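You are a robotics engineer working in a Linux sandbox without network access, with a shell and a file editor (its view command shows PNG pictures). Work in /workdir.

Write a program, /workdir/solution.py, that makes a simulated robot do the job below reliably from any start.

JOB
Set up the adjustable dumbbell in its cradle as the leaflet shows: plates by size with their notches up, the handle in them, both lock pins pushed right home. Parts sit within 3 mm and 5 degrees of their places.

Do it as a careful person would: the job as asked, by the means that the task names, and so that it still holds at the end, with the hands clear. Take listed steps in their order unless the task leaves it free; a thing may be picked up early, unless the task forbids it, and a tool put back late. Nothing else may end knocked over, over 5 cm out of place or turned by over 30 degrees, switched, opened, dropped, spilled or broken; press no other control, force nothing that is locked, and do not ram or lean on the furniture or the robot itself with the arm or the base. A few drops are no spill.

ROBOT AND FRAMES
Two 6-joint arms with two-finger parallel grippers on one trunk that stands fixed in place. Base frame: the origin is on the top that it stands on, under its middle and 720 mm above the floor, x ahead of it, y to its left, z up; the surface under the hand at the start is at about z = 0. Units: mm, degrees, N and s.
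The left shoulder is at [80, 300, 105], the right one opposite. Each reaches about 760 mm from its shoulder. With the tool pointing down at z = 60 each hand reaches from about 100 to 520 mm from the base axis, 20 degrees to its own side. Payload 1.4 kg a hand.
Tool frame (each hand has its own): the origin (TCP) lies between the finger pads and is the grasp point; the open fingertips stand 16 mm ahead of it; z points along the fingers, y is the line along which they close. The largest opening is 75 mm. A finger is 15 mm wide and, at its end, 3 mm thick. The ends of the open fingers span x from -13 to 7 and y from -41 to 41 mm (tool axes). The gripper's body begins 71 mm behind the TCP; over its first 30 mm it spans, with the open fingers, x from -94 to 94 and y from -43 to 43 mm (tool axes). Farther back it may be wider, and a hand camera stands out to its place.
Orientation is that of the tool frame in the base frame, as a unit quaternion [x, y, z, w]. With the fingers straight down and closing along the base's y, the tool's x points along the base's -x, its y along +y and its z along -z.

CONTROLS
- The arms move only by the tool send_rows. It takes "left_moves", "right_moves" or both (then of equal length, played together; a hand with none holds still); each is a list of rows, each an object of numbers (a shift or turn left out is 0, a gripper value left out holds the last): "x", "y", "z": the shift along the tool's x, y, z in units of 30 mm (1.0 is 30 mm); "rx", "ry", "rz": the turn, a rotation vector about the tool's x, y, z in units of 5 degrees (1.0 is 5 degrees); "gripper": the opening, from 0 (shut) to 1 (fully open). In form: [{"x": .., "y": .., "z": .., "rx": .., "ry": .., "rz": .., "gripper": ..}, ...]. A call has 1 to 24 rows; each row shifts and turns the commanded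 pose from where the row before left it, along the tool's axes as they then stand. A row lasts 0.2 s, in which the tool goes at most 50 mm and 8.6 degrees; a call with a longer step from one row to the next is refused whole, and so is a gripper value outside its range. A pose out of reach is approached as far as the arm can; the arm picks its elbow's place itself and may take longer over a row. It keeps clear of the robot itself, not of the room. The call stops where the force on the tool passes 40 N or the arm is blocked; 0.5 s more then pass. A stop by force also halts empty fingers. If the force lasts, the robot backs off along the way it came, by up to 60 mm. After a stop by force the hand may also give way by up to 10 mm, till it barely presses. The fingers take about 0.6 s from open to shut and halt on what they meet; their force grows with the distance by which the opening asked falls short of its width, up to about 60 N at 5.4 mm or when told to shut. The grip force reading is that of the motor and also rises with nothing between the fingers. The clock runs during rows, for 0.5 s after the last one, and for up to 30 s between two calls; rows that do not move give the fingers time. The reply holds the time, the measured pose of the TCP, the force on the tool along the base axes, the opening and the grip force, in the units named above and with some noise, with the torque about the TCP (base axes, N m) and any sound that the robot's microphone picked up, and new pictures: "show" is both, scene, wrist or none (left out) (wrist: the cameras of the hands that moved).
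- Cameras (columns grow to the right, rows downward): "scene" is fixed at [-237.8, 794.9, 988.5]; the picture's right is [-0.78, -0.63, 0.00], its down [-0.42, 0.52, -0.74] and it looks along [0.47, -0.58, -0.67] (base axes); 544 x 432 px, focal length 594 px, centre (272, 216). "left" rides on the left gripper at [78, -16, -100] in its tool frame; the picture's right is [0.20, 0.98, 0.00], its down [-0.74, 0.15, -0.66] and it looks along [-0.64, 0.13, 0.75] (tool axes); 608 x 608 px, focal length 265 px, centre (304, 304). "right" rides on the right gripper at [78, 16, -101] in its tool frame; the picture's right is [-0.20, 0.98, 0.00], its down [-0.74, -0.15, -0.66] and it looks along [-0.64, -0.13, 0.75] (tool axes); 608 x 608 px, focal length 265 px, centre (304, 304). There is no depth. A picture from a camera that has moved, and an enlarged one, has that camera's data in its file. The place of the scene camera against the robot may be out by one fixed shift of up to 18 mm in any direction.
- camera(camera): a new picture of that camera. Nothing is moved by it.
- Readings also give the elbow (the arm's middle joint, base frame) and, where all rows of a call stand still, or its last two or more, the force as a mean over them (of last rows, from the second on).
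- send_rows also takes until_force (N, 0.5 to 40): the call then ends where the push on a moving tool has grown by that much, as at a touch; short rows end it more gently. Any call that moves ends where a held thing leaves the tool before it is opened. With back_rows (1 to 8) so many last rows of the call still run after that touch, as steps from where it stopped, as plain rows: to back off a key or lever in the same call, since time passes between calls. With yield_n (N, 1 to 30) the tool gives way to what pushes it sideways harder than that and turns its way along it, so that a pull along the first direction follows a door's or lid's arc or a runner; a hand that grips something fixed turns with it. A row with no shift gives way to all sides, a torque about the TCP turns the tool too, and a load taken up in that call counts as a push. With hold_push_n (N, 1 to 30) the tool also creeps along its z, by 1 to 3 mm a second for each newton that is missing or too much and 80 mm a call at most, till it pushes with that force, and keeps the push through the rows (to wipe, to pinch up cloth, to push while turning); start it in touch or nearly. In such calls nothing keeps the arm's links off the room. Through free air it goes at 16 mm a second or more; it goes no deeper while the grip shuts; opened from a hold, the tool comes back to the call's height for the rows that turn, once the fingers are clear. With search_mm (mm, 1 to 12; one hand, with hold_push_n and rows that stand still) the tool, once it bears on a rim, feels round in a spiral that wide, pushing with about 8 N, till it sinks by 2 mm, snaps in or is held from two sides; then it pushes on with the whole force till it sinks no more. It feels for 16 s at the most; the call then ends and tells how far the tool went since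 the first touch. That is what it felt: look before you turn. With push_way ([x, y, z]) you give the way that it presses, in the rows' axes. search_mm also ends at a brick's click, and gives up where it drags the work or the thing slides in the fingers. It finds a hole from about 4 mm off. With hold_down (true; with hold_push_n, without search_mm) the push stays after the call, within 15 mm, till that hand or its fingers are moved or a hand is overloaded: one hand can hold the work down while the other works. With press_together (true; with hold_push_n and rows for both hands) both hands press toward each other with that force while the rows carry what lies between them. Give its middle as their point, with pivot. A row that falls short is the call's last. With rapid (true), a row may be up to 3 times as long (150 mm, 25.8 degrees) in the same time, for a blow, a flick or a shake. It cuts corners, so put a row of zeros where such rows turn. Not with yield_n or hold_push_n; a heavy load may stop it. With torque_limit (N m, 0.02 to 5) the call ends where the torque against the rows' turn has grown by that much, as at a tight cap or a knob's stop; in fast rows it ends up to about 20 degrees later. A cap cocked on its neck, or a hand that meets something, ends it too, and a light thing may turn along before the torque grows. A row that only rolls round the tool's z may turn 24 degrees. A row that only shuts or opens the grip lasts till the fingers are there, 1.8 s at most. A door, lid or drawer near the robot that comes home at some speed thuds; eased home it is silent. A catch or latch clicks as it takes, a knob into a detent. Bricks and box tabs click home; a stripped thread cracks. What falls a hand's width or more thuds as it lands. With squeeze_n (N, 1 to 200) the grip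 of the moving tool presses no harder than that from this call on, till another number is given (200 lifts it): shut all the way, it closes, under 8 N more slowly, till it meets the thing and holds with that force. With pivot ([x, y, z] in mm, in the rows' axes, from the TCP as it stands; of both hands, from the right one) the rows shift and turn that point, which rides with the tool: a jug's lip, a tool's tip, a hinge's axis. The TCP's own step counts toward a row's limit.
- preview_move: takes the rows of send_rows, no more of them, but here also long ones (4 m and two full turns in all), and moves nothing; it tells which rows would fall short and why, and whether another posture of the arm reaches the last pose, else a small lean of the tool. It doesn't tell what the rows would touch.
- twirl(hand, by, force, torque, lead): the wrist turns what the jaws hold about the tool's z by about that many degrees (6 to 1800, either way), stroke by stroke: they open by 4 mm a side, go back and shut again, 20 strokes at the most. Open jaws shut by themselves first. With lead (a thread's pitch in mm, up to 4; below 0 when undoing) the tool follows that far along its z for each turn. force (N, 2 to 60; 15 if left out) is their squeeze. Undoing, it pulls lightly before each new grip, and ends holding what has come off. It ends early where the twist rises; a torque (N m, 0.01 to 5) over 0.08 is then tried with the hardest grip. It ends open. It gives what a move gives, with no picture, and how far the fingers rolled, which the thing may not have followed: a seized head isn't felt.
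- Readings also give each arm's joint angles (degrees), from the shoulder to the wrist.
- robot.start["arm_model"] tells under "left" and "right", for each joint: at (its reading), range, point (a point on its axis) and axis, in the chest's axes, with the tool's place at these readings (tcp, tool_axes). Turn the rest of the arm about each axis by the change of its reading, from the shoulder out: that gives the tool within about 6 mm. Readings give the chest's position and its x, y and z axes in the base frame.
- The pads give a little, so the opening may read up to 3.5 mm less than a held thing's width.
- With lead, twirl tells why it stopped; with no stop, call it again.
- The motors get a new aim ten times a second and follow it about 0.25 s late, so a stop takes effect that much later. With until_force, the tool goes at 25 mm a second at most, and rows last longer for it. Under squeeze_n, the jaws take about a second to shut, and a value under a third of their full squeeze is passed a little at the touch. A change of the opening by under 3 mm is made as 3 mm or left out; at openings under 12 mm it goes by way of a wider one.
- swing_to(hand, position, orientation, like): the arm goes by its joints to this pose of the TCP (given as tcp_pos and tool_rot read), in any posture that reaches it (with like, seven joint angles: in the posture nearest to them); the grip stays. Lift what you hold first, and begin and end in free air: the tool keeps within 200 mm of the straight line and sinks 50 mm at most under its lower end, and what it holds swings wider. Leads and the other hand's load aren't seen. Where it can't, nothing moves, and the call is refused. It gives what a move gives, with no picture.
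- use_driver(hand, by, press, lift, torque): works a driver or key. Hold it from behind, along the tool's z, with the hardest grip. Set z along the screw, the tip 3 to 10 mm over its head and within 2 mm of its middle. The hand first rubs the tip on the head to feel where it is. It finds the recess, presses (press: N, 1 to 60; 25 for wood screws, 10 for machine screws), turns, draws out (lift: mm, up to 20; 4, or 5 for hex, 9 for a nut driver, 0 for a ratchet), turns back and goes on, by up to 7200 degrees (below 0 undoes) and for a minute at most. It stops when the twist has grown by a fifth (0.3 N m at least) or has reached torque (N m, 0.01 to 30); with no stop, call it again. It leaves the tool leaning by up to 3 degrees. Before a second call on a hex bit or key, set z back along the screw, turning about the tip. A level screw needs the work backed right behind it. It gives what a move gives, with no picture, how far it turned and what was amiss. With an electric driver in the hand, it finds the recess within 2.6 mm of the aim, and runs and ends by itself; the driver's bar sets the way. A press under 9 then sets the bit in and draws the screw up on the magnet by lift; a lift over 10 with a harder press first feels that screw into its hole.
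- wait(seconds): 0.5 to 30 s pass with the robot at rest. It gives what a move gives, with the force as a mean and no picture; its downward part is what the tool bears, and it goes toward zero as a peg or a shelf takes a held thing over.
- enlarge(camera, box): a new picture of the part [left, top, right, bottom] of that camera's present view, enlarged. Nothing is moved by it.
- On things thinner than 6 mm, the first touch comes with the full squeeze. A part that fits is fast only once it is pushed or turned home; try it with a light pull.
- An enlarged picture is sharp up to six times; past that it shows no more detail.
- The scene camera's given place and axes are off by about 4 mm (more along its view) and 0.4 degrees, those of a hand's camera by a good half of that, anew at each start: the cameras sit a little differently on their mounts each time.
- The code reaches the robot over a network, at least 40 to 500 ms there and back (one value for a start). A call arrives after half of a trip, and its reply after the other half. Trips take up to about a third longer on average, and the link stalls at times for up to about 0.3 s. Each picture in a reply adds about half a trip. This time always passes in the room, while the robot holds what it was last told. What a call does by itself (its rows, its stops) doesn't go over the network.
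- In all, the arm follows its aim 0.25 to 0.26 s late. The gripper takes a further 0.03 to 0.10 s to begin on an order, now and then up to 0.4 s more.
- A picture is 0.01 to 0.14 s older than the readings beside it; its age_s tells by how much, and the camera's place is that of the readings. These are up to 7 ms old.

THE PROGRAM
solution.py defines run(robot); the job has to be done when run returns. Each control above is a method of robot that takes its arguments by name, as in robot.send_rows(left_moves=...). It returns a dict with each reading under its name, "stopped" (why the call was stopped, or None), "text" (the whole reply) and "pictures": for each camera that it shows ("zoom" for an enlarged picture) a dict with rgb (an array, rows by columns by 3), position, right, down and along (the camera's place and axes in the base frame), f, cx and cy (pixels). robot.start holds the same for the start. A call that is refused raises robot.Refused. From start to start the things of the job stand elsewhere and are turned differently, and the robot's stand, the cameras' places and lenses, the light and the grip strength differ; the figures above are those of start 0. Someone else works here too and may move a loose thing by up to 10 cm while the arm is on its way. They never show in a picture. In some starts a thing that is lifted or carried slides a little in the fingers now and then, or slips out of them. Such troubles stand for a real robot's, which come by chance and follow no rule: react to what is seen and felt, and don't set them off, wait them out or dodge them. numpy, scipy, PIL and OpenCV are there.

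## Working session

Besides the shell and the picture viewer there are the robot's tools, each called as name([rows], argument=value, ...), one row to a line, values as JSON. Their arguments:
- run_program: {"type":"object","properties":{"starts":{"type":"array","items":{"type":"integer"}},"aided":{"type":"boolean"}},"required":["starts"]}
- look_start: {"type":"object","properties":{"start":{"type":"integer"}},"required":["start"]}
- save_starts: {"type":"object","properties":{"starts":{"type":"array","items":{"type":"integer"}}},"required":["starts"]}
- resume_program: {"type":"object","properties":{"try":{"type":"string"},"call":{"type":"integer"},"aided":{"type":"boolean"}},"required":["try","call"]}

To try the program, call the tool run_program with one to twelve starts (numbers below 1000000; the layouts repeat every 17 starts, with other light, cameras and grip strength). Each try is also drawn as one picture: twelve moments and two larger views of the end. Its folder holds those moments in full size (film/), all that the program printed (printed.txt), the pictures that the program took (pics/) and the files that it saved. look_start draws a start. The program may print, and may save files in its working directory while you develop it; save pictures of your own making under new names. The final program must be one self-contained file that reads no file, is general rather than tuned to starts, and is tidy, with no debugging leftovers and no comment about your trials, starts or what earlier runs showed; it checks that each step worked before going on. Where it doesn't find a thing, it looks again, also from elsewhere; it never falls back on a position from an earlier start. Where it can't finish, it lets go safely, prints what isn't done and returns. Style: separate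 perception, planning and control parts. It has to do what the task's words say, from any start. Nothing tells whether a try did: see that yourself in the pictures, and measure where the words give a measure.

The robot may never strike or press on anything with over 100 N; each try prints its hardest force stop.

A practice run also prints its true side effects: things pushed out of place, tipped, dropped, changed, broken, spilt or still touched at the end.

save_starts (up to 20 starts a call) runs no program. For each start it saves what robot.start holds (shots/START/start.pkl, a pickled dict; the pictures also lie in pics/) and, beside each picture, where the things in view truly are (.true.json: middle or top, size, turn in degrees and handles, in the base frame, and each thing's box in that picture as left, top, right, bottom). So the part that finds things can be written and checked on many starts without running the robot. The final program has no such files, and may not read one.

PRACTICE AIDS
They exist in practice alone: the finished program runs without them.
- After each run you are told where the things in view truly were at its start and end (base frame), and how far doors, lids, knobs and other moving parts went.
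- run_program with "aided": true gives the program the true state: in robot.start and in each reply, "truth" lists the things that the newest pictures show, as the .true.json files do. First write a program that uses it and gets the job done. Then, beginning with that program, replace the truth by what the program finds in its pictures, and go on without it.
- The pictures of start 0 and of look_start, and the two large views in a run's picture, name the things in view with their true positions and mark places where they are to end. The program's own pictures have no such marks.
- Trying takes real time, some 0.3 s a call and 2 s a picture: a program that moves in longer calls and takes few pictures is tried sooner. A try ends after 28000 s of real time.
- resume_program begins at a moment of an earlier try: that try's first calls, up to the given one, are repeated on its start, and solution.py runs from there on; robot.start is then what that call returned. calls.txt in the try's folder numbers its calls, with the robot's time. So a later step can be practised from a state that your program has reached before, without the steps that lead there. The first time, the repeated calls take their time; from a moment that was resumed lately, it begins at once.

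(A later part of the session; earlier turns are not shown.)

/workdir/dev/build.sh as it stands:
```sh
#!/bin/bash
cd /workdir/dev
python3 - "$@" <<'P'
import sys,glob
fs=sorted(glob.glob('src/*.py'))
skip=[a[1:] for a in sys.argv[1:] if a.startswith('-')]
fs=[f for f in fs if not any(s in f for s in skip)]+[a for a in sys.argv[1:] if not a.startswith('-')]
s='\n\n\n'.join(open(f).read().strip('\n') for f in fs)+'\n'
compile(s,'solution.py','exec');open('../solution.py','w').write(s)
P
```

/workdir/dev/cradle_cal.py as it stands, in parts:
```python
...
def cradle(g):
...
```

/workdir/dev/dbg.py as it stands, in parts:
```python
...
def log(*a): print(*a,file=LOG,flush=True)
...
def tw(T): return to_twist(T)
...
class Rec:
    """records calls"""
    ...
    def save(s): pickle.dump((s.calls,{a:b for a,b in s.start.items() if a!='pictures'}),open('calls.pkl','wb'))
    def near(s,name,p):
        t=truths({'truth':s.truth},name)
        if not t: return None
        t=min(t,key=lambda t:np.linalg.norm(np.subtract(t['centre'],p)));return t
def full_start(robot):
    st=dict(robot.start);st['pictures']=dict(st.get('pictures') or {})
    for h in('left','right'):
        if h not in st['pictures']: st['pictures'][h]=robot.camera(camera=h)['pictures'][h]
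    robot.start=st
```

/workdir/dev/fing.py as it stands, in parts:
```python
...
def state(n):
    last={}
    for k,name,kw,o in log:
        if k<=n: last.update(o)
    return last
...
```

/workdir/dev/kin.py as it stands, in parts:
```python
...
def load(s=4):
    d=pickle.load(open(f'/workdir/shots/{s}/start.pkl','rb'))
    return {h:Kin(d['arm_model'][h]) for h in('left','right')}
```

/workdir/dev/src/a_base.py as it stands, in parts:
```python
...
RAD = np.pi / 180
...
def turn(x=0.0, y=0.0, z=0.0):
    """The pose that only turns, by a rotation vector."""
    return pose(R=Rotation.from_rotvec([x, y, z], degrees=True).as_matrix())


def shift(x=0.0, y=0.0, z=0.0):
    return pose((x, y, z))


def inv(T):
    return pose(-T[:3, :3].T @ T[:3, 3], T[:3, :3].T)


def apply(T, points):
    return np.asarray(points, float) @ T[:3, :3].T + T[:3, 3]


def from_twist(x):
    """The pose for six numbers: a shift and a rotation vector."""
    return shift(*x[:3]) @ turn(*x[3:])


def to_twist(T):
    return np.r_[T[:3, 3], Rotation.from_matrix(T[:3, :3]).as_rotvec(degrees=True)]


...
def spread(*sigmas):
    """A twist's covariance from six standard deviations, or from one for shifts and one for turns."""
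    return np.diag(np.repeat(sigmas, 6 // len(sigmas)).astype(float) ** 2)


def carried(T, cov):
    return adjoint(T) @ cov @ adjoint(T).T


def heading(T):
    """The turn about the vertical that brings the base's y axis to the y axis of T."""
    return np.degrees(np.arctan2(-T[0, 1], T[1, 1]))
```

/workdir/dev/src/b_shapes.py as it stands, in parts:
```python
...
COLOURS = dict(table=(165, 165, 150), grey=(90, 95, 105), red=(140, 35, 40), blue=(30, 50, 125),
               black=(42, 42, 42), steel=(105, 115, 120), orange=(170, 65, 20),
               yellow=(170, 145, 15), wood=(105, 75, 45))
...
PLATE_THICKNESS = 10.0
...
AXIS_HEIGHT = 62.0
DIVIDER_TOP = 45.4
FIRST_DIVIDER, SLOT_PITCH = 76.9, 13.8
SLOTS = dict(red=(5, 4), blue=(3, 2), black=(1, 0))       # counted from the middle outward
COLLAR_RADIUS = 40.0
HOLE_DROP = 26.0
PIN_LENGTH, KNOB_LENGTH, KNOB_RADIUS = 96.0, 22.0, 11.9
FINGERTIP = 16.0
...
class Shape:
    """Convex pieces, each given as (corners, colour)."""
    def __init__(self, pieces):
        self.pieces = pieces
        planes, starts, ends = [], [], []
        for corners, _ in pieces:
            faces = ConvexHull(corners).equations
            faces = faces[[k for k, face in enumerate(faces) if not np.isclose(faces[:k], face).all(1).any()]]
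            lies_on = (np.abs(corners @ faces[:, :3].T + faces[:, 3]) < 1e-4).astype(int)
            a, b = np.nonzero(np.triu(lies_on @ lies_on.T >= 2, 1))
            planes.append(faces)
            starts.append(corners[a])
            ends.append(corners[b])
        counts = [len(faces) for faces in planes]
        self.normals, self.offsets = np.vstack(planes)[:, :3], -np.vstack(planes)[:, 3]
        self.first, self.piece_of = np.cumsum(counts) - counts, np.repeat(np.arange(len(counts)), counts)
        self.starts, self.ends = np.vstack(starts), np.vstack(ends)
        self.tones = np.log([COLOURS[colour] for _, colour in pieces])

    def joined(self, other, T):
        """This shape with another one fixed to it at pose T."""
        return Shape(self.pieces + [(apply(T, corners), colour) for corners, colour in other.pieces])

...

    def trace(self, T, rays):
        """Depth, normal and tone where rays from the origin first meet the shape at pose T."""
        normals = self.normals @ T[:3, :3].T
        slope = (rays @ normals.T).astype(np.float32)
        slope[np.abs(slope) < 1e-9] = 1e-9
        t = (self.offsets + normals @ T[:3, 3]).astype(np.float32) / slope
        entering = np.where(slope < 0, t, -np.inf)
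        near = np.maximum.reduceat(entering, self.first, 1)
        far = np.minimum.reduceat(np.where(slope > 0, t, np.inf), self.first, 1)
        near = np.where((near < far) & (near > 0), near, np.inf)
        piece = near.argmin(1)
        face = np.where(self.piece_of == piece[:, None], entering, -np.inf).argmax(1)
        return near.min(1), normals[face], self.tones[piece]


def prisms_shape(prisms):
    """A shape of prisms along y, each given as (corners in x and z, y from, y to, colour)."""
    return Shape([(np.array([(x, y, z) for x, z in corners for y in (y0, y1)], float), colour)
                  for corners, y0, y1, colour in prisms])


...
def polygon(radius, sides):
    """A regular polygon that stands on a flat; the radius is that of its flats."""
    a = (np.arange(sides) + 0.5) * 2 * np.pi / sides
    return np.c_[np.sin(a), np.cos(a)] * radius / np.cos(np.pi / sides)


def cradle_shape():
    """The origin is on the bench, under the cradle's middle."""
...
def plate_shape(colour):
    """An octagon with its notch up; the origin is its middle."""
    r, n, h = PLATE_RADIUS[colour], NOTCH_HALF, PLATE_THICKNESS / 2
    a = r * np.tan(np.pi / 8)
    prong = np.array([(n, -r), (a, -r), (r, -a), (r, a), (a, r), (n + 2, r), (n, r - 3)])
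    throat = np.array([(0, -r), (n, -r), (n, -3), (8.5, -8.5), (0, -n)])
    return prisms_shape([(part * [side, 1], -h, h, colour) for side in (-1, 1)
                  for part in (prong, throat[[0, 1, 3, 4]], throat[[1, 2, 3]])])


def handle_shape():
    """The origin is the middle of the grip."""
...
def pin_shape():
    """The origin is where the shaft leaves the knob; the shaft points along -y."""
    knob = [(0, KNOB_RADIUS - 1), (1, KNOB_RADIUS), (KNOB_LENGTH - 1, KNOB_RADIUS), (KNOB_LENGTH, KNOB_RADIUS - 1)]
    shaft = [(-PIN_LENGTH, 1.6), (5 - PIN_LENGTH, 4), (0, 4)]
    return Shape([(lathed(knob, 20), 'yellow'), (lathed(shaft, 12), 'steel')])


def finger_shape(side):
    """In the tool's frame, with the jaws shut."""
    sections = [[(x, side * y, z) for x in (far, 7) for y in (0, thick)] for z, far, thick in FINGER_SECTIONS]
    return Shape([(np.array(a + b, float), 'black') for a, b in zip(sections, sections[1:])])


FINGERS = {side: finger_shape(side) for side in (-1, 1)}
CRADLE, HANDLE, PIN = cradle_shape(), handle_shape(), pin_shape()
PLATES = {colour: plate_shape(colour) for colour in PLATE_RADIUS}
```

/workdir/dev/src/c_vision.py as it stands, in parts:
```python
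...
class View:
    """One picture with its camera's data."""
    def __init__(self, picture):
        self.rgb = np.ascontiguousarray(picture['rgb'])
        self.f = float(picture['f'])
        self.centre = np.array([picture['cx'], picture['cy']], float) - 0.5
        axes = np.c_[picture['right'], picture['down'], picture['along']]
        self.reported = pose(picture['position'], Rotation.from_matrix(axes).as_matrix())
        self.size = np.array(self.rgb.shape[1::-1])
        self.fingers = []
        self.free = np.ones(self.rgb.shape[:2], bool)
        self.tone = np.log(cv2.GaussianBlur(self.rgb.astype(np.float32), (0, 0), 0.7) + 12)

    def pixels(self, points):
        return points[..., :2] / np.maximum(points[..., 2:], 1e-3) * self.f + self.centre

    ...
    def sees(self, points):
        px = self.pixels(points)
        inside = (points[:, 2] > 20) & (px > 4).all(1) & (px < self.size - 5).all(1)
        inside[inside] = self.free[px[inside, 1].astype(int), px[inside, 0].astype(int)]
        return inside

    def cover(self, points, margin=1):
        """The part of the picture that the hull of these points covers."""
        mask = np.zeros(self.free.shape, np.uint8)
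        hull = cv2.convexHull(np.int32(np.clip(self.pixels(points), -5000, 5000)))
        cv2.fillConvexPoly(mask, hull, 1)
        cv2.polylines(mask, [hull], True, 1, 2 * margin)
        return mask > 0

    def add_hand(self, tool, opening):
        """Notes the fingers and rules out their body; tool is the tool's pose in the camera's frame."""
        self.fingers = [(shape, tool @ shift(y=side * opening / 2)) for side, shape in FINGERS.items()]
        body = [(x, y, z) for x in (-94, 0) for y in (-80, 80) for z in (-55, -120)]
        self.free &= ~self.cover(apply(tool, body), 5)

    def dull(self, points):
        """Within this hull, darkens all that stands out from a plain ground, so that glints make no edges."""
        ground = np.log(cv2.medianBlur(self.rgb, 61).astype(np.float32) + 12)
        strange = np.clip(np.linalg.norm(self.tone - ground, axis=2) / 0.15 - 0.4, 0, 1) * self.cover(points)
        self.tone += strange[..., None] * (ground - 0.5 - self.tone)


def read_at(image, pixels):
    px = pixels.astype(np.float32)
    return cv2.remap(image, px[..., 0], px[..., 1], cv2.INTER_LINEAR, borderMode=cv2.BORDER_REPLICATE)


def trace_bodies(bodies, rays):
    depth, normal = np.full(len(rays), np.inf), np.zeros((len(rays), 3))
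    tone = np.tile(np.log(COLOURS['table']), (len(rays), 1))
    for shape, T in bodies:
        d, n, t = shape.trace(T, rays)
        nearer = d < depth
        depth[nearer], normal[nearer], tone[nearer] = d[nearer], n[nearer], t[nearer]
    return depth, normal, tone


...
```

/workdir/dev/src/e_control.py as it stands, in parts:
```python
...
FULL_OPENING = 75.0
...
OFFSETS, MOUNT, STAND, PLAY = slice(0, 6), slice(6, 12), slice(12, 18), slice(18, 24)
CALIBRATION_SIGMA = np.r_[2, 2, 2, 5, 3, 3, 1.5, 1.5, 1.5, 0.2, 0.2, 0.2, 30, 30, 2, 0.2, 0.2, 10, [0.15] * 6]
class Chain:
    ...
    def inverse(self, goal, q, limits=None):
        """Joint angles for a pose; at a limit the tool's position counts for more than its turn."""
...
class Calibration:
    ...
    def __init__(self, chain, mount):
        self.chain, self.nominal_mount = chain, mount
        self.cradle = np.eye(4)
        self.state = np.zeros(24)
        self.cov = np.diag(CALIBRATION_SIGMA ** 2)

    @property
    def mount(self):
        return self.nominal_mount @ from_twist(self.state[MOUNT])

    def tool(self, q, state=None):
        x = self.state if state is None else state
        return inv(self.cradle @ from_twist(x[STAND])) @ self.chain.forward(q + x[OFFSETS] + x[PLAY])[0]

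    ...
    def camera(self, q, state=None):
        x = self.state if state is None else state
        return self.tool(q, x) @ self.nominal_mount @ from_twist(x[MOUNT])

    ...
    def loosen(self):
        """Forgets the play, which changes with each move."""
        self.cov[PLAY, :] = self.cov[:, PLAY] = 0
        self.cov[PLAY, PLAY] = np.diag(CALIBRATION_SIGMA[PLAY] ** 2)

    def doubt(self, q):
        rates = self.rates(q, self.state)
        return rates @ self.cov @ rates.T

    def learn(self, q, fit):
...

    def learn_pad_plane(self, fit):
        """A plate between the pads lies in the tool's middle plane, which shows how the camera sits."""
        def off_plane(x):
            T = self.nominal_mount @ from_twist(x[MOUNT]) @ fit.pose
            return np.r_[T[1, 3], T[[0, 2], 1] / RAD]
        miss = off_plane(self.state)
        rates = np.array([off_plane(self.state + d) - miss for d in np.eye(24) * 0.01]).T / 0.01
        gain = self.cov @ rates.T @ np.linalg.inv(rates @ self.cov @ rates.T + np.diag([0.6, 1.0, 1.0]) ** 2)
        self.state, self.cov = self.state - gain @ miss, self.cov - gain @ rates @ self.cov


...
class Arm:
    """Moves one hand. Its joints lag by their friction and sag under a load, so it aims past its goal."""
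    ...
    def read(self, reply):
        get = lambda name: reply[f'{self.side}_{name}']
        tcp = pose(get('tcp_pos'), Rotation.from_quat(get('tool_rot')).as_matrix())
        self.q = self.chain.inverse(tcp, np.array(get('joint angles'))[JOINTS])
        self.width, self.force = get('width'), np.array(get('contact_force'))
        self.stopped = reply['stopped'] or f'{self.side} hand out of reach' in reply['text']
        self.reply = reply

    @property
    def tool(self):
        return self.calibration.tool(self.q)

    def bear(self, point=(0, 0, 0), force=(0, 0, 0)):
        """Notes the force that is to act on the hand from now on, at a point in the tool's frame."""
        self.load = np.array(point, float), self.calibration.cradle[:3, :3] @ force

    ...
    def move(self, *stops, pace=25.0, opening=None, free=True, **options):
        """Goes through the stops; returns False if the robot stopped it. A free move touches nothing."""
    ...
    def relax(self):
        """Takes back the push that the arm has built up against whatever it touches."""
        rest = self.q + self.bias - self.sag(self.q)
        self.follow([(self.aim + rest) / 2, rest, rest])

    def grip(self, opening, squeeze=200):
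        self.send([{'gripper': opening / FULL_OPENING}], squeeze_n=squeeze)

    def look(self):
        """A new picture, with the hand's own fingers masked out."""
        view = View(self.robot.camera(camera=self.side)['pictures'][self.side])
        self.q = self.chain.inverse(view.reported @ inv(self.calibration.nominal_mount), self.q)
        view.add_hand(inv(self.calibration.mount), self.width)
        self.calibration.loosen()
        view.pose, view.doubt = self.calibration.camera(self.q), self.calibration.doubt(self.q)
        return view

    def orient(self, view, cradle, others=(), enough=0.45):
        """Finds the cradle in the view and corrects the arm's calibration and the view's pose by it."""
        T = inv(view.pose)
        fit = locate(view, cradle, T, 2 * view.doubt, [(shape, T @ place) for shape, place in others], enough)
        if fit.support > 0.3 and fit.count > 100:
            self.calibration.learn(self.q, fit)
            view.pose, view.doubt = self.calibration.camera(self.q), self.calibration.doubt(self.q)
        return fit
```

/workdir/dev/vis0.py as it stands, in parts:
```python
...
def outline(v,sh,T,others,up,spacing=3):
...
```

```bash
cd /workdir/dev; python3 - <<'P'
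s=open('src/b_shapes.py').read()
s=s.replace('''        self.tones = np.log([COLOURS[colour] for _, colour in pieces])
''','''        self.tones = np.log([COLOURS[colour] for _, colour in pieces])
        corners = np.vstack([corners for corners, _ in pieces])
        self.middle = (corners.min(0) + corners.max(0)) / 2
        self.radius = np.linalg.norm(corners - self.middle, axis=1).max()
''')
s=s.replace('''    def trace(self, T, rays):''','''    def inner_points(self, count):
        """Points spread through the pieces, close under their faces, and their colours."""
        rng = np.random.default_rng(0)
        areas = np.array([ConvexHull(corners).area for corners, _ in self.pieces])
        chosen = [self.pieces[k] for k in np.searchsorted(np.cumsum(areas), np.linspace(0, areas.sum(), count + 2)[1:-1])]
        points = [rng.dirichlet(np.full(len(corners), 1.5 / len(corners))) @ corners for corners, _ in chosen]
        return np.array(points), np.array([colour for _, colour in chosen])

    def trace(self, T, rays):''')
s=s.replace('''    return prisms_shape([(part * [side, 1], -h, h, colour) for side in (-1, 1)
                  for part in (prong, throat[[0, 1, 3, 4]], throat[[1, 2, 3]])])''','''    parts = [(part * [side, 1], -h, h, colour) for side in (-1, 1)
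             for part in (prong, throat[[0, 1, 3, 4]], throat[[1, 2, 3]])]
    return prisms_shape(parts + [(polygon(HOLE_RADIUS, 8) - [0, HOLE_DROP], -h - 0.05, h + 0.05, 'black')])''')
s=s.replace("HOLE_DROP = 26.0","HOLE_DROP, HOLE_RADIUS = 26.0, 4.8")
s=s[:s.index("FINGERS = {")]+'''FINGERS = {side: finger_shape(side) for side in (-1, 1)}

# height: of the origin when the thing rests on the bench; period: the turn after which it looks the same
Kind = namedtuple('Kind', 'name shape colour height period grip_width weight')
CRADLE = Kind('cradle', cradle_shape(), 'grey', 0.0, 180, None, None)
HANDLE = Kind('handle', handle_shape(), 'orange', COLLAR_RADIUS, 180, 28.0, 6.5)
PIN = Kind('lock pin', pin_shape(), 'yellow', 12.0, 360, 2 * KNOB_RADIUS, 0.0)
PLATES = {colour: Kind(f'{colour} plate', plate_shape(colour), colour, radius + 4, 180, PLATE_THICKNESS,
                       2.6 * (radius / 40) ** 2) for colour, radius in PLATE_RADIUS.items()}
'''
open('src/b_shapes.py','w').write(s)

s=open('src/c_vision.py').read()
s=s.replace('''    for shape, T in bodies:
        d, n, t = shape.trace(T, rays)
        nearer = d < depth
        depth[nearer], normal[nearer], tone[nearer] = d[nearer], n[nearer], t[nearer]
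''','''    ways = rays / np.linalg.norm(rays, axis=1)[:, None]
    for shape, T in bodies:
        passing = np.flatnonzero(np.linalg.norm(np.cross(ways, apply(T, shape.middle)), axis=1) < shape.radius)
        if len(passing):
            d, n, t = shape.trace(T, rays[passing])
            nearer = d < depth[passing]
            hit = passing[nearer]
            depth[hit], normal[hit], tone[hit] = d[nearer], n[nearer], t[nearer]
''')
s=s.replace('''        self.fingers = []
''','''        self.pose, self.doubt = self.reported, np.zeros((6, 6))     # the camera's place, once it is better known
        self.fingers = []
''')
s=s.replace('''    def add_hand(''','''    def outline(self, bodies, margin):
        """The part of the picture that these bodies cover."""
        mask = np.zeros(self.free.shape, bool)
        for shape, T in bodies:
            for corners, _ in shape.pieces:
                corners = apply(T, corners)
                if corners[:, 2].min() > 10:
                    mask |= self.cover(corners, margin)
        return mask

    def add_hand(''')
s=s.replace('''def read_at(''','''def seen_from(view, bodies):
    return [(shape, inv(view.pose) @ T) for shape, T in bodies]


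def read_at(''')
s+='''

def sight(view, shape, guess, cov, others=(), enough=0.5):
    """Like locate, but all poses are given in the frame that the view's pose is given in."""
    fit = locate(view, shape, inv(view.pose) @ guess, cov, seen_from(view, others), enough)
    return fit._replace(pose=view.pose @ fit.pose)
'''
open('src/c_vision.py','w').write(s)

s=open('src/a_base.py').read()
s+='''

def levelled(T):
    return shift(*T[:3, 3]) @ turn(z=heading(T))


def wrapped(angle, period=360):
    return (angle + period / 2) % period - period / 2
'''
open('src/a_base.py','w').write(s)
P
cat > src/d_finding.py <<'P'
# ---------------------------------------------------------------------------------------------
# Perception: finding things anywhere on the bench by their colours.
# ---------------------------------------------------------------------------------------------

SHADES = dict(table=(1.0, 0.62), grey=(0.68,), black=(0.65,), red=(0.8, 0.3), blue=(0.8, 0.3),
              orange=(0.9, 0.45), yellow=(0.9, 0.45), wood=(1.1, 0.5))      # how light each colour shows


def colour_evidence(view, known=()):
    """For each colour, a map from -1 (not it) to 1 (it), judged against the bench's own tone.

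    It is 0 where the hand or a known body covers the picture.
    """
    rays = view.rays(np.indices(view.free.shape)[::-1].reshape(2, -1).T)
    downward = (rays @ view.reported[2, :3] < -0.45 * np.linalg.norm(rays, axis=1)).reshape(view.free.shape)
    clear = view.free & ~view.outline(view.fingers, 6)
    tones = view.tone[clear & downward]
    light = tones.mean(1)
    ground = np.median(tones[(light >= np.percentile(light, 60)) & (light <= np.percentile(light, 90))], axis=0)
    odds = dict.fromkeys(SHADES, 0)
    for colour, shades in SHADES.items():
        for shade in shades:
            expected = np.log((np.multiply(COLOURS[colour], shade) + 12) / np.add(COLOURS['table'], 12))
            miss = view.tone - (ground + expected).astype(np.float32)
            lighter = miss.mean(2)
            odds[colour] += np.exp(-(lighter / 0.4) ** 2 - ((miss - lighter[..., None]) ** 2).sum(2) / 0.2 ** 2)
    total = sum(odds.values()) + 1e-9
    odds['steel'] = total - odds['table'] - odds['yellow']
    odds['grey'] = odds['grey'] + 0.7 * odds['black']
    clear &= ~view.outline(seen_from(view, known), 1)
    return {colour: ((2 * share / total - 1) * clear).astype(np.float32) for colour, share in odds.items()}


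def agreement(view, evidence, points, colours):
    """For sets of points in the camera's frame: how well their colours fit, and the area that they spread over."""
    px = view.pixels(points)
    inside = ((px > 0) & (px < view.size - 1)).all(2) & (points[..., 2] > 20)
    values = np.zeros(inside.shape, np.float32)
    for colour in set(colours):
        values[:, colours == colour] = read_at(evidence[colour], px[:, colours == colour])
    px = np.clip(px, 0, view.size)
    px -= px.mean(1, keepdims=True)
    area = np.sqrt(np.abs(np.linalg.det(px.transpose(0, 2, 1) @ px)))
    return (values * inside).mean(1), area


def likely_poses(view, evidence, kind, places, count):
    """The best few resting poses of a kind, of those at the given places on the bench."""
    T = inv(view.pose)
    points, colours = kind.shape.inner_points(90)
    places = np.c_[places, np.full(len(places), kind.height)]
    nearby = cv2.blur(np.maximum(evidence[kind.colour], 0), (31, 31))
    anchors = apply(T, places)
    places = places[view.sees(anchors)]
    px = view.pixels(apply(T, places)).astype(int)
    places = places[nearby[px[:, 1], px[:, 0]] > 0.06][:30000]
    if not len(places):
        return []
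    yaws = np.arange(-kind.period / 2, kind.period / 2, 6.0)
    merit = np.zeros((len(yaws), len(places)))
    for k, yaw in enumerate(yaws):
        fitting, area = agreement(view, evidence, apply(T, places[:, None] + apply(turn(z=yaw), points)), colours)
        merit[k] = np.where(fitting > 0.15, fitting * area ** 0.3, 0)
    found = []
    while len(found) < count and merit.max() > 0:
        k, n = np.unravel_index(merit.argmax(), merit.shape)
        found.append(shift(*places[n]) @ turn(z=yaws[k]))
        alike = np.abs(wrapped(yaws - yaws[k], kind.period)) < 25
        merit[np.ix_(alike, np.linalg.norm(places - places[n], axis=1) < 0.3 * kind.shape.radius + 8)] = 0
    return found


def find_all(view, kind, places, known, most):
    """Poses of things of a kind that show in the view, other than the known bodies."""
    known, found = list(known), []
    points, colours = kind.shape.inner_points(90)
    while len(found) < most:
        evidence = colour_evidence(view, known)
        fits = []
        for guess in likely_poses(view, evidence, kind, places, 4):
            cov = carried(inv(guess), view.doubt) + spread(4, 4, 2, 1, 1, 5)
            fit = sight(view, kind.shape, guess, cov, known, enough=0.4)
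            fitting = agreement(view, evidence, apply(inv(view.pose) @ fit.pose, points)[None], colours)[0][0]
            if fit.support > 0.3 and fit.count > 25 and fitting > 0.2:
                fits.append((fit.support + 0.5 * fitting, fit.pose))
        if not fits:
            break
        found.append(max(fits, key=lambda fit: fit[0])[1])
        known.append((kind.shape, found[-1]))
    return found
P
python3 - <<'P'
s=open('/workdir/dev/src/e_control.py').read()
a=s.index('    def look(self)')
s=s[:a]+'''    def look(self):
        """A new picture, with the hand's own fingers noted in it."""
        view = View(self.robot.camera(camera=self.side)['pictures'][self.side])
        self.q = self.chain.inverse(view.reported @ inv(self.calibration.nominal_mount), self.q)
        self.calibration.loosen()
        self.place_view(view)
        return view

    def place_view(self, view):
        view.pose, view.doubt = self.calibration.camera(self.q), self.calibration.doubt(self.q)
        view.add_hand(inv(self.calibration.mount), self.width)

    def orient(self, view, cradle, others=(), least=0.3):
        """Corrects the calibration and the view's pose by the cradle; returns whether it showed."""
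        fit = locate(view, cradle, inv(view.pose), 2 * view.doubt, seen_from(view, others), max(least, 0.42))
        if fit.support < least or fit.count < 100:
            return False
        self.calibration.learn(self.q, fit)
        self.place_view(view)
        return True

    @property
    def fingers(self):
        return [(shape, self.tool @ shift(y=side * self.width / 2)) for side, shape in FINGERS.items()]
'''
s=s.replace('''        self.cradle = np.eye(4)
        self.state = np.zeros(24)
        self.cov = np.diag(CALIBRATION_SIGMA ** 2)
''','''        self.restart(np.eye(4))

    def restart(self, cradle):
        """Begins anew from a rough pose of the cradle in the base frame."""
        self.cradle, self.state, self.cov = cradle, np.zeros(24), np.diag(CALIBRATION_SIGMA ** 2)

    @property
    def base(self):
        """The pose of the robot's base."""
        return inv(self.cradle @ from_twist(self.state[STAND]))
''')
s=s.replace('''    def learn_pad_plane(self, fit):''','''    def learn_pad_plane(self, seen):''').replace("self.nominal_mount @ from_twist(x[MOUNT]) @ fit.pose","self.nominal_mount @ from_twist(x[MOUNT]) @ seen")
s=s.replace('''"""A plate between the pads lies in the tool's middle plane, which shows how the camera sits."""''','''"""A plate, seen at this pose from the camera, lies in the tool's middle plane: that shows the mount."""''')
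s=s.replace("        self.reply = reply\n","")
s=s.replace("self.stopped = reply['stopped'] or f'{self.side} hand out of reach' in reply['text']","""beyond = f'{self.side} hand out of reach' in reply['text']
        self.stopped = reply['stopped'] or ('out of reach' if beyond else None)""")
open('/workdir/dev/src/e_control.py','w').write(s)
P
cat > src/f_planning.py <<'P'
# ---------------------------------------------------------------------------------------------
# Planning: the job's steps. Each one looks before it acts and checks what it has done.
# ---------------------------------------------------------------------------------------------

LEFT, RIGHT = 1, -1              # also the signs of the cradle's two ends
TRAVEL_HEIGHT = 160.0            # of an empty hand's TCP, clear of all plates
PLATE_TOPS = AXIS_HEIGHT + max(PLATE_RADIUS.values())
ATTEMPTS = 5
WORK_AREA = np.mgrid[60:540:4, -520:521:4].reshape(2, -1).T.astype(float)     # in the base frame
LOOKOUTS = [((240, 120, 150), 0, 12), ((290, 280, 150), 0, 12), ((190, 120, 140), -25, 10),
            ((190, 330, 140), 0, 10), ((330, 400, 150), 20, 12), ((340, 120, 150), 0, 15),
            ((260, 200, 150), -70, 10), ((260, 300, 150), 60, 10)]           # the left hand's, in the base frame


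class Trouble(Exception):
    """A step did not go as meant."""


class Thing:
    def __init__(self, kind, place):
        self.kind, self.pose = kind, place


class Hold:
    """A thing in a hand: its pose in the tool's frame, and where it was taken from."""

    def __init__(self, arm, thing):
        self.arm, self.thing, self.origin = arm, thing, thing.pose
        self.inhand = inv(arm.tool) @ thing.pose

    @property
    def pose(self):
        return self.arm.tool @ self.inhand


def hand_pose(tip, yaw=0.0, pitch=0.0, tilt=0.0):
    """The tool's pose by its fingertips. Pitch points them away from the camera, tilt away from the robot."""
    down = pose(R=np.diag([-1.0, 1.0, -1.0]))
    return shift(*tip) @ turn(y=-tilt) @ turn(z=yaw) @ turn(y=-pitch) @ down @ shift(z=-FINGERTIP)


def at_height(T, z):
    return shift(z=z - T[2, 3]) @ T


def slot_pose(end, slot):
    return shift(0, end * (FIRST_DIVIDER + SLOT_PITCH * (slot + 0.5)), AXIS_HEIGHT)


def pin_home(end):
    face = slot_pose(LEFT, 5)[1, 3] + PLATE_THICKNESS / 2
    return turn(z=90 - 90 * end) @ shift(0, face, AXIS_HEIGHT - HOLE_DROP)


class Workplace:
    """Both arms and what is known of the things, with the skills that all steps share."""

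    def __init__(self, robot):
        self.arms = {LEFT: Arm(robot, 'left'), RIGHT: Arm(robot, 'right')}
        self.cradle = CRADLE.shape       # with all that has been put into it
        self.loose = []
        self.hold = None
        self.busy = set()                # the arms that are not parked

    # Moving

    def go(self, arm, *stops, **options):
        done = arm.move(*stops, **options)
        if self.hold and self.hold.arm is arm:
            self.hold.thing.pose = self.hold.pose
            self.check_grip()
        if not done:
            raise Trouble(f'the {arm.side} arm was stopped: {arm.stopped}')

    def carry(self, *places, **options):
        """Takes the held thing through these poses."""
        self.go(self.hold.arm, *[place @ inv(self.hold.inhand) for place in places], **options)

    def travel(self, arm, goal, opening=None):
        """Takes an empty hand up, across and down to the goal."""
        self.busy.add(arm)
        stops = [at_height(T, max(T[2, 3], TRAVEL_HEIGHT)) for T in (arm.tool, goal)]
        if np.linalg.norm(to_twist(inv(arm.tool) @ goal)[3:]) > 100:
            stops.insert(1, hand_pose((stops[0][:3, 3] + stops[1][:3, 3]) / 2, 0, 20))
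        if arm.tool[2, 3] < TRAVEL_HEIGHT - 25:
            self.go(arm, stops.pop(0), pace=20)
        self.go(arm, *stops, goal, pace=30, opening=opening)

    def park(self, arm):
        side = LEFT if arm.side == 'left' else RIGHT
        self.travel(arm, arm.calibration.base @ hand_pose((320, side * 300, 150), 0, 20))
        self.busy.discard(arm)

    def use(self, side):
        """The arm of this side, with the other one out of its way."""
        if self.arms[-side] in self.busy:
            self.park(self.arms[-side])
        return self.arms[side]

    # Looking

    def bodies(self, but=None):
        return [(thing.kind.shape, thing.pose) for thing in self.loose if thing is not but]

    def around(self, thing=None):
        """All that may hide the thing."""
        return [(self.cradle, np.eye(4)), *self.bodies(thing)]

    def observe(self, arm, extra=()):
        view = arm.look()
        arm.orient(view, self.cradle, [*self.bodies(), *extra])
        return view

    def go_to_lookout(self, side, lookout):
        (x, y, z), yaw, pitch = lookout
        arm = self.use(side)
        self.travel(arm, arm.calibration.base @ hand_pose((x, side * y, z), side * yaw, pitch), FULL_OPENING)
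        return arm

    def take_bearings(self, side):
        """Finds the cradle and calibrates the arm by several views of it."""
        for lookout in LOOKOUTS:
            arm = self.go_to_lookout(side, lookout)
            arm.calibration.restart(np.eye(4))
            view = arm.look()
            for guess in likely_poses(view, colour_evidence(view), CRADLE, WORK_AREA[::3], 3):
                arm.calibration.restart(guess)
                arm.place_view(view)
                if arm.orient(view, self.cradle, least=0.42) and self.calibrate(side):
                    return
            arm.calibration.restart(np.eye(4))
        raise Trouble('the cradle was not found')

    def calibrate(self, side):
        arm, good = self.arms[side], 0
        for tip, yaw, pitch in [((-20, 60, 115), -20, 15), ((-20, 110, 145), -80, 20), ((20, 140, 145), 15, 20)]:
            self.go(arm, hand_pose(np.multiply(tip, [1, side, 1]), side * yaw, pitch))
            good += arm.orient(arm.look(), self.cradle, least=0.4)
        return good >= 2

    def take_stock(self, arm, view, kinds):
        """Notes the things of these kinds that show in the view and are not known yet."""
        places = apply(arm.calibration.base, np.c_[WORK_AREA, np.zeros(len(WORK_AREA))])[:, :2]
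        places = places[(np.abs(places) > [60, 178]).any(1)]
        for kind in kinds:
            for place in find_all(view, kind, places, self.around(), 4):
                if all(np.linalg.norm(place[:2, 3] - thing.pose[:2, 3]) > 15 for thing in self.loose):
                    self.loose.append(Thing(kind, place))

    def find(self, kind, side):
        """A thing of the kind, if possible on this side."""
        def known(sides):
            things = [thing for thing in self.loose if thing.kind is kind and np.sign(thing.pose[1, 3]) in sides]
            return min(things, key=lambda thing: abs(thing.pose[1, 3]), default=None)
        is_plate = kind in PLATES.values()
        lookouts = LOOKOUTS[1:] + LOOKOUTS[:1] if is_plate else LOOKOUTS[2:] + LOOKOUTS[:2]
        if kind is PIN:
            lookouts = LOOKOUTS[3:] + LOOKOUTS[:3]
        wanted = (side, -side) if kind is HANDLE else (side,)
        for looking in (side, -side):
            for lookout in lookouts:
                if known(wanted):
                    return known(wanted)
                arm = self.go_to_lookout(looking, lookout)
                self.take_stock(arm, self.observe(arm), PLATES.values() if is_plate else [kind])
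            wanted = (side, -side)
        if not known(wanted):
            raise Trouble(f'no {kind.name} was found')
        return known(wanted)

    def follow_up(self, arm, thing, cov):
        """Looks again at a thing on the bench; if it is gone, looks round for it and gives up this go."""
        view = self.observe(arm)
        cov = cov + carried(inv(thing.pose), view.doubt)
        fit = sight(view, thing.kind.shape, thing.pose, cov, self.around(thing))
        if fit.support < 0.3:
            self.loose.remove(thing)
            self.take_stock(arm, view, [thing.kind])
            raise Trouble(f'the {thing.kind.name} is not where it was')
        thing.pose = fit.pose

    # Holding

    def pick(self, arm, thing, grasp, opening, heights):
        """Comes down on a thing by stages, looking at each, and grips it."""
        self.travel(arm, shift(z=heights[0]) @ levelled(thing.pose) @ grasp, opening)
        self.follow_up(arm, thing, spread(4, 4, 1.5, 1, 1, 3))
        for height in heights[1:]:
            self.go(arm, shift(z=height) @ levelled(thing.pose) @ grasp, pace=12)
            self.follow_up(arm, thing, spread(2, 2, 0.5, 0.7, 0.7, 1))
        self.go(arm, levelled(thing.pose) @ grasp, pace=10)
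        arm.grip(0)
        if abs(arm.width - thing.kind.grip_width + 1) > 3:
            arm.grip(opening)
            raise Trouble(f'the grip missed the {thing.kind.name}')
        self.hold = Hold(arm, thing)
        arm.bear(self.hold.inhand[:3, 3], (0, 0, -thing.kind.weight))

    def check_grip(self):
        arm, thing = self.hold.arm, self.hold.thing
        if arm.stopped:
            arm.grip(0)
        if arm.width < thing.kind.grip_width - 5:
            self.loose.remove(thing)
            self.hold = None
            arm.bear()
            raise Trouble(f'the {thing.kind.name} slipped out of the fingers')

    def look_at_held(self, cov, view=None):
        """Measures anew how the held thing lies in the fingers; returns the fit."""
        hold = self.hold
        view = view or self.observe(hold.arm)
        shape, others = hold.thing.kind.shape, self.around(hold.thing)
        fit = sight(view, shape, hold.pose, cov, others, enough=0.42)
        if fit.support < 0.4:
            slid = carried(inv(hold.inhand), spread(7, 1, 7, 0.5, 10, 0.5))
            fit = max(fit, sight(view, shape, hold.pose, cov + slid, others), key=lambda f: f.support)
        if fit.support > 0.25:
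            hold.inhand = inv(hold.arm.tool) @ fit.pose
        hold.thing.pose = hold.pose
        return fit

    def release(self, opening):
        """Lets go of the held thing, with no push left on it."""
        arm = self.hold.arm
        arm.bear()
        arm.relax()
        arm.grip(opening)
        self.hold = None

    def settle(self, thing, place, fit, tolerance):
        """Counts a thing as part of the cradle if it shows at its place."""
        if fit.support < 0.25:
            self.loose.remove(thing)
            raise Trouble(f'the {thing.kind.name} does not show at its place')
        thing.pose = fit.pose
        if (np.abs(to_twist(inv(place) @ fit.pose)) > tolerance).any():
            raise Trouble(f'the {thing.kind.name} does not sit right')
        self.loose.remove(thing)
        self.cradle = self.cradle.joined(thing.kind.shape, place)


def facing_ahead(thing):
    """Of the two poses that look alike, gives the thing the one that is turned less."""
    if abs(heading(thing.pose)) > 90:
        thing.pose = thing.pose @ turn(z=180)


def seat_plate(work, colour, end, slot):
    kind, radius, place = PLATES[colour], PLATE_RADIUS[colour], slot_pose(end, slot)
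    if not work.hold:
        thing = work.find(kind, end)
        facing_ahead(thing)
        arm = work.use(LEFT if thing.pose[1, 3] > 0 else RIGHT)
        work.pick(arm, thing, hand_pose((-19, 0, radius - 12), 0, 20), 27, (137 - 2 * radius, 20))
    hold = work.hold
    arm, thing = hold.arm, hold.thing
    leaning, high = turn(y=-12), PLATE_TOPS + 10 + 1.05 * radius
    work.carry(shift(z=25) @ hold.pose, at_height(levelled(hold.pose), high) @ leaning, pace=20)
    work.carry(at_height(shift(y=-4 * end) @ place, high) @ leaning)
    fit = work.look_at_held(spread(2, 2, 2, 1, 3, 1))
    if fit.support > 0.3:
        arm.calibration.learn_pad_plane(inv(arm.calibration.mount) @ hold.inhand)
    hover = DIVIDER_TOP + radius - AXIS_HEIGHT + 8
    work.carry(at_height(shift(y=-4 * end) @ place, high - 15) @ turn(y=-9), shift(0, -2 * end, hover + 10) @ place)

    def miss():
        work.look_at_held(spread(1, 1, 1, 0.5, 2, 0.5))
        return to_twist(inv(place) @ hold.pose)

    miss()
    for k in range(4):
        work.carry(shift(z=hover - 2 * k) @ place, pace=6)
        off = miss()
        if abs(off[0]) < 2.5 and abs(off[1]) < 0.7:
            break
    # The fingers must stay above the outer neighbour, so the plate drops the last bit by itself.
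    drop = 2 if slot == 5 else 8 if slot == SLOTS[colour][0] else 14
    work.carry(shift(z=drop) @ place, pace=5, free=False)
    off = miss()
    for aside in np.array([-2, 2, -3, 3]) * np.sign(off[1]):
        if off[2] < drop + 4.5:
            break
        work.carry(shift(0, aside, drop) @ place, pace=2, free=False)
        off = miss()
    if off[2] > drop + 4.5 or abs(off[1]) > 4:
        raise Trouble(f'the {kind.name} does not go into its slot')
    work.release(16)
    work.go(arm, at_height(arm.tool, 150), pace=15)
    thing.pose = place
    fit = sight(work.observe(arm), kind.shape, place, spread(2, 1, 3, 1, 3, 1), work.around(thing))
    work.settle(thing, place, fit, [3.5, 3, 3, 4, 4, 4])


def seat_handle(work):
    place = shift(z=AXIS_HEIGHT)
    if not work.hold:
        thing = work.find(HANDLE, RIGHT)
        facing_ahead(thing)
        side = LEFT if (inv(work.arms[RIGHT].calibration.base) @ thing.pose)[1, 3] > 70 else RIGHT
        grasp = hand_pose((0, 0, 0), -90 * side, 8, 16) @ shift(z=FINGERTIP - 3)
        work.pick(work.use(side), thing, grasp, 60, (100, 50))
    hold = work.hold
    arm, thing = hold.arm, hold.thing
    side = LEFT if arm.side == 'left' else RIGHT
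    watcher = work.arms[-side]
    work.carry(at_height(levelled(hold.pose), PLATE_TOPS + COLLAR_RADIUS + 16), pace=12)
    work.look_at_held(spread(2, 2, 2, 3, 3, 2))
    work.travel(watcher, hand_pose((0, -side * 235, 215), 90 * side, 35, 18), FULL_OPENING)
    work.carry(at_height(place, PLATE_TOPS + COLLAR_RADIUS + 14), pace=15)

    def miss():
        """The other hand's camera has the better view of the handle and the cradle together."""
        work.look_at_held(spread(1, 1, 1, 3, 1, 1))
        view = work.observe(watcher, arm.fingers)
        fit = sight(view, HANDLE.shape, hold.pose, spread(2, 2, 1.5, 0.7, 1, 0.7), work.around(thing) + arm.fingers, 0.45)
        return to_twist(inv(place) @ (fit.pose if fit.support > 0.28 else hold.pose))

    def bring(height, aside=0.0, **options):
        """Moves the handle by as much as it was last seen to be off."""
        goal = shift(0, aside, height) @ place
        work.go(arm, goal @ inv(place @ from_twist(off)) @ arm.tool, **options)
        return miss()

    def steer(height, across, along, aside=0.0):
        nonlocal off
        for k in (3, 2, 1, 0):
            off = bring(height + k, aside, pace=6)
            if abs(off[0]) + abs(off[5]) * RAD * 160 < across and abs(off[1] - aside) < along:
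                break

    off = miss()
    steer(98, 4, 2)
    steer(64, 1.8, 2)
    for aside in (0, 0, 1, -1, 2, -2):
        steer(28, 3, 0.7, aside)
        off = bring(10, aside, pace=5, free=False)
        if off[2] < 14:
            break
    else:
        raise Trouble('the handle does not go down between the plates')
    off = bring(-4, pace=5, free=False)
    if off[2] > 4:
        raise Trouble('the handle does not go down into its seats')
    work.release(45)
    work.go(arm, shift(z=100) @ arm.tool, pace=15)
    thing.pose = place
    fit = sight(work.observe(arm), HANDLE.shape, place, spread(2, 1, 3, 1, 3, 1), work.around(thing))
    work.settle(thing, place, fit, [3.5, 3, 3.5, 3, 4, 3])


def insert_pin(work, end):
    home = pin_home(end)
    if not work.hold:
        thing = work.find(PIN, end)
        grasp = hand_pose((0, 13, 0), 90, -34) @ shift(z=5)
        work.pick(work.use(end), thing, grasp, 50, (90, 45, 15))
    hold = work.hold
    arm, thing = hold.arm, hold.thing
    work.carry(at_height(hold.pose, 60), pace=10)
    waiting = home @ shift(-55 * end, PIN_LENGTH + 60, 20)
    work.carry(waiting, pace=15)
    view = work.observe(arm)
    view.dull(apply(inv(view.pose) @ hold.pose, [(x, y, 0) for x in (-14, 14) for y in (-PIN_LENGTH - 25, -8)]))
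    work.look_at_held(spread(2, 3, 3, 1.5, 0.1, 1.5), view)

    def bring(depth, aside=(0, 0), **options):
        """Aims the tip this deep into the hole; returns where it has got to."""
        work.carry(home @ shift(aside[0], PIN_LENGTH - depth, aside[1]), **options)
        work.observe(arm)
        x, y, z = apply(inv(home) @ hold.pose, [0, -PIN_LENGTH, 0])
        return -y, np.array([x, z])

    bring(-18, pace=12)
    for aside in [(0, 0), (0, 3), (0, -3), (3, 0), (-3, 0), (0, 6), (0, -6), (3, 4), (-3, 4), (3, -4), (-3, -4)]:
        for depth in (-9, -7, -5):
            if np.linalg.norm(bring(depth, aside, pace=5)[1] - aside) < 1.2:
                break
        if bring(12, aside, pace=4, free=False)[0] > 6:
            break
    else:
        bring(-25, pace=8)
        raise Trouble('the pin does not find its hole')
    for depth in (40, 70, PIN_LENGTH):
        reached, _ = bring(depth, aside, pace=5, free=False)
    for push in (5, 10):
        arm.bear(hold.inhand[:3, 3], (0, end * push, 0))
        reached, _ = bring(PIN_LENGTH, aside, pace=5, free=False)
    work.release(40)
    work.go(arm, shift(0, end * 25, 25) @ arm.tool, pace=8)
    thing.pose = home
    fit = sight(work.observe(arm), PIN.shape, home, spread(0.7, 4, 0.7, 0.5, 0.1, 0.5), work.around(thing))
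    work.settle(thing, home, fit, [3, 2, 3, 5, 5, 5])


def job_steps():
    """The leaflet's steps, as (what it does, function, arguments)."""
    names = {LEFT: 'left', RIGHT: 'right'}
    steps = [(f'find the cradle with the {names[side]} hand', Workplace.take_bearings, (side,)) for side in names]
    steps += [(f'seat a {colour} plate in slot {slot + 1} of the {names[end]} end', seat_plate, (colour, end, slot))
              for colour in PLATE_RADIUS for end in names for slot in SLOTS[colour]]
    steps.append(('lay the handle in the plates', seat_handle, ()))
    return steps + [(f'push the {names[end]} lock pin home', insert_pin, (end,)) for end in names]


def attempt(work, step, arguments):
    for _ in range(ATTEMPTS):
        try:
            step(work, *arguments)
            return True
        except Trouble as trouble:
            print(f'Trouble: {trouble}.')
    return False


def run(robot):
    work = Workplace(robot)
    steps = job_steps()
    for done, (_, step, arguments) in enumerate(steps):
        if not attempt(work, step, arguments):
            print('Not done:', '; '.join(name for name, _, _ in steps[done:]))
            break
    else:
        print('The dumbbell is set up.')
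    for arm in list(work.busy):
        work.park(arm)
P
cat > trace.py <<'P'
# dev-only tracing
import time as _time,traceback as _tb
_run=run;_t0=_time.time();TR={}
def _wrap(o,name,after):
    f=getattr(o,name) if not isinstance(o,dict) else o[name]
    def g(*a,**k):
        r=f(*a,**k);after(r,*a,**k);return r
    if isinstance(o,dict): o[name]=g
    else: setattr(o,name,g)
NAMES={'red':'small','blue':'medium','black':'large','orange':'dumbbell handle','yellow':'lock pin'}
def _C():
    if 'C' not in TR:
        b=inv(TR['work'].arms[1].calibration.base)[:3,3]
        if b[0]<100: return np.zeros(3)
        TR['C']=np.array([350,min((-20,-70,-120),key=lambda y:abs(y-b[1])),0.])
    return TR['C']
def _truth(shape,T):
    col=shape.pieces[0][1]
    if col not in NAMES or not robot.truth: return ''
    p=apply(T,[0,-37,0]) if col=='yellow' else T[:3,3]
    t=robot.near(NAMES[col],p+_C())
    return '' if not t else 'true-est %s y%s t%s'%((np.subtract(t['centre'],_C())-p).round(1),t.get('yaw'),t.get('tilt'))
_loc=locate
def locate(view,shape,*a,**k):
    f=_loc(view,shape,*a,**k);TR['fit']=f;return f
def _sight(f,view,shape,guess,*a,**k):
    log('  sight',robot.n,shape.pieces[0][1],'%.2f'%f.support,f.count,tw(f.pose).round(1),_truth(shape,f.pose))
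    TR['views'][-1][3].append((shape.pieces[0][1],f.pose,f.support))
_wrap(globals(),'sight',_sight)
def _look(v,a): TR['views'].append([robot.n,a.side,(v.pose,a.width,a.calibration.mount),[]])
_wrap(Arm,'look',_look)
def _ori(r,a,v,*x,**k):
    log('  orient',robot.n,a.side[0],'%.2f'%TR['fit'].support,TR['fit'].count,'' if r else 'NO');TR['views'][-1][2]=(v.pose,a.width,a.calibration.mount)
_wrap(Arm,'orient',_ori)
def _mv(ok,a,*s,**k):
    g=s[-1];log('  go',robot.n,a.side[0],g[:3,3].round(),'err',np.r_[a.tool[:3,3]-g[:3,3],tw(a.tool@inv(g))[3:]].round(1),'F',a.force,'w',a.width,'' if ok else 'STOPPED %s q %s'%(a.stopped,a.q.round()))
    if not ok: log(robot.last['text'][:300])
    for l in robot.last['text'].split('\n'):
        if 'sound' in l or 'heard' in l: log('   ',l)
_wrap(Arm,'move',_mv)
_wrap(Arm,'grip',lambda r,a,o,*x,**k:log('  grip',robot.n,o,a.width,[l for l in robot.last['text'].split('\n') if 'sound' in l or 'heard' in l] or ''))
_wrap(globals(),'find_all',lambda r,v,kind,*a:log(' found',kind.name,[tw(T).round().tolist() for T in r]))
_att=attempt
def attempt(work,step,arguments):
    TR['work']=work
    key=(step.__name__,arguments)
    if TR.get('skip') and key!=TR['skip']: return True
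    TR['skip']=None
    if STOP_AT and STOP_AT(key): return False
    def st(w,*a):
        log('==',key,'call',robot.n,'t',robot.last.get('time'),'real %.0f'%(_time.time()-_t0))
        TR['states'][robot.n]=(key,_dump(w))
        try: step(w,*a)
        except Trouble as t: log('TROUBLE',robot.n,t);raise
    return _att(work,st,arguments)
def _dump(w):
    h=w.hold
    return pickle.dumps(dict(arms={e:(a.calibration.state,a.calibration.cov,a.calibration.nominal_mount,a.calibration.cradle,a.aim,a.bias,a.load) for e,a in w.arms.items()},
      pieces=w.cradle.pieces,loose=[(t.kind.name,t.pose) for t in w.loose],busy=[a.side for a in w.busy],hold=h and (h.arm.side,w.loose.index(h.thing),h.inhand,h.origin)))
_init=Workplace.__init__
def _winit(w,r):
    _init(w,r);TR['work']=w
    if RESUME:
        key,d=pickle.load(open('/workdir/runs/%s/trace.pkl'%RESUME[0],'rb'))['states'][RESUME[1]];d=pickle.loads(d);TR['skip']=key;robot.n=RESUME[1]
        for e,x in d['arms'].items():
            a=w.arms[e];c=a.calibration;c.state,c.cov,c.nominal_mount,c.cradle,a.aim,a.bias,a.load=x
        K={k.name:k for k in [HANDLE,PIN,*PLATES.values()]};A={a.side:a for a in w.arms.values()}
        w.cradle=Shape(d['pieces']);w.loose=[Thing(K[n],T) for n,T in d['loose']];w.busy={A[s] for s in d['busy']}
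        if d['hold']:
            s,k,H,o=d['hold'];w.hold=Hold(A[s],w.loose[k]);w.hold.inhand,w.hold.origin=H,o
Workplace.__init__=_winit
def run(r):
    global robot
    robot=Rec(r);TR.update(views=[],states={})
    if RESUME: full_start(robot);robot.n=0
    try: _run(robot)
    except Exception: log(_tb.format_exc());raise
    finally:
        robot.save();pickle.dump(dict(views=TR['views'],states=TR['states']),open('trace.pkl','wb'))
        for a in TR['work'].arms.values(): log('cal',a.calibration.state[:18].round(1))
        log('END calls',robot.n,'t',robot.last.get('time'),'real %.0f'%(_time.time()-_t0))
P
cat > mk.sh <<'P'
#!/bin/bash
# mk.sh [resume tuple] [stop lambda]
cd /workdir/dev; echo "RESUME=${1:-None}; STOP_AT=${2:-None}" > cfg.py; ./build.sh dbg.py cfg.py trace.py
P
chmod +x mk.sh; ./mk.sh None "lambda k:k[0]=='seat_plate' and k[1][0]=='blue'"
```

```text
(no output)
```

run_program(starts=[1], aided=true)

```text
start 1: the program ran to its end; ended at 348 s after 160 calls; force stops 0; side effects: none; picture: runs/014_start1/film.png
truly, at the start (base frame, mm): large weight plate middle [455.0, 312.0, 57.0], turned -90.0 degrees; large weight plate middle [455.0, 198.0, 57.0], turned -90.0 degrees; medium weight plate middle [455.0, 350.0, 51.0], turned -90.0 degrees; medium weight plate middle [455.0, 236.0, 51.0], turned -90.0 degrees; small weight plate middle [455.0, 160.0, 45.0], turned -90.0 degrees; small weight plate middle [455.0, 274.0, 45.0], turned -90.0 degrees; lock pin middle [230.0, 268.0, 12.0], turned -1.0 degrees; large weight plate middle [455.0, -390.0, 57.0], turned -90.0 degrees; large weight plate middle [455.0, -276.0, 57.0], turned -90.0 degrees; medium weight plate middle [455.0, -238.0, 51.0],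 turned -90.0 degrees; medium weight plate middle [455.0, -352.0, 51.0], turned -90.0 degrees; small weight plate middle [455.0, -200.0, 45.0], turned -90.0 degrees; small weight plate middle [455.0, -314.0, 45.0], turned -90.0 degrees; lock pin middle [230.0, -308.0, 12.0], turned -179.0 degrees; dumbbell handle middle [189.0, -31.0, 40.0], turned -65.0 degrees; steel handle weight middle [230.0, 495.0, 50.0], turned -90.0 degrees
truly, at the end (base frame, mm): large weight plate middle [455.0, 312.0, 57.0], turned -90.0 degrees; large weight plate middle [455.0, 198.0, 57.0], turned -90.0 degrees; medium weight plate middle [455.0, 350.0, 51.0], turned -90.0 degrees; medium weight plate middle [455.0, 236.0, 51.0], turned -90.0 degrees; small weight plate middle [350.0, 119.0, 62.0], turned -90.0 degrees; small weight plate middle [350.0, 133.0, 65.0], turned -90.0 degrees; lock pin middle [230.0, 268.0, 12.0], turned -1.0 degrees; large weight plate middle [455.0, -390.0, 57.0], turned -90.0 degrees; large weight plate middle [455.0, -276.0, 57.0], turned -90.0 degrees; medium weight plate middle [455.0, -238.0, 51.0], turned -90.0 degrees; medium weight plate middle [455.0, -352.0, 51.0], turned -90.0 degrees; small weight plate middle [380.0, -206.0, 36.0], turned -69.0 degrees; small weight plate middle [350.0, -172.0, 62.0], turned -90.0 degrees; lock pin middle [230.0, -308.0, 12.0], turned -179.0 degrees; dumbbell handle middle [189.0, -31.0, 40.0], turned -65.0 degrees; steel handle weight middle [230.0, 495.0, 50.0], turned -90.0 degrees
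Trouble: the grip missed the red plate.
Trouble: the red plate slipped out of the fingers.
Trouble: the red plate is not where it was.
Trouble: the red plate is not where it was.
Trouble: the red plate is not where it was.
Trouble: the red plate is not where it was.
Not done: seat a red plate in slot 5 of the right end; seat a blue plate in slot 4 of the left end; seat a blue plate in slot 3 of the left end; seat a blue plate in slot 4 of the right end; seat a blue plate in slot 3 of the right end; seat a black plate in slot 2 of the left end; seat a black plate in slot 1 of the left end; seat a black plate in slot 2 of the right end; seat a black plate in slot 1 of the right end; lay the handle in the plates; push the left lock pin home; push the right lock pin home
```

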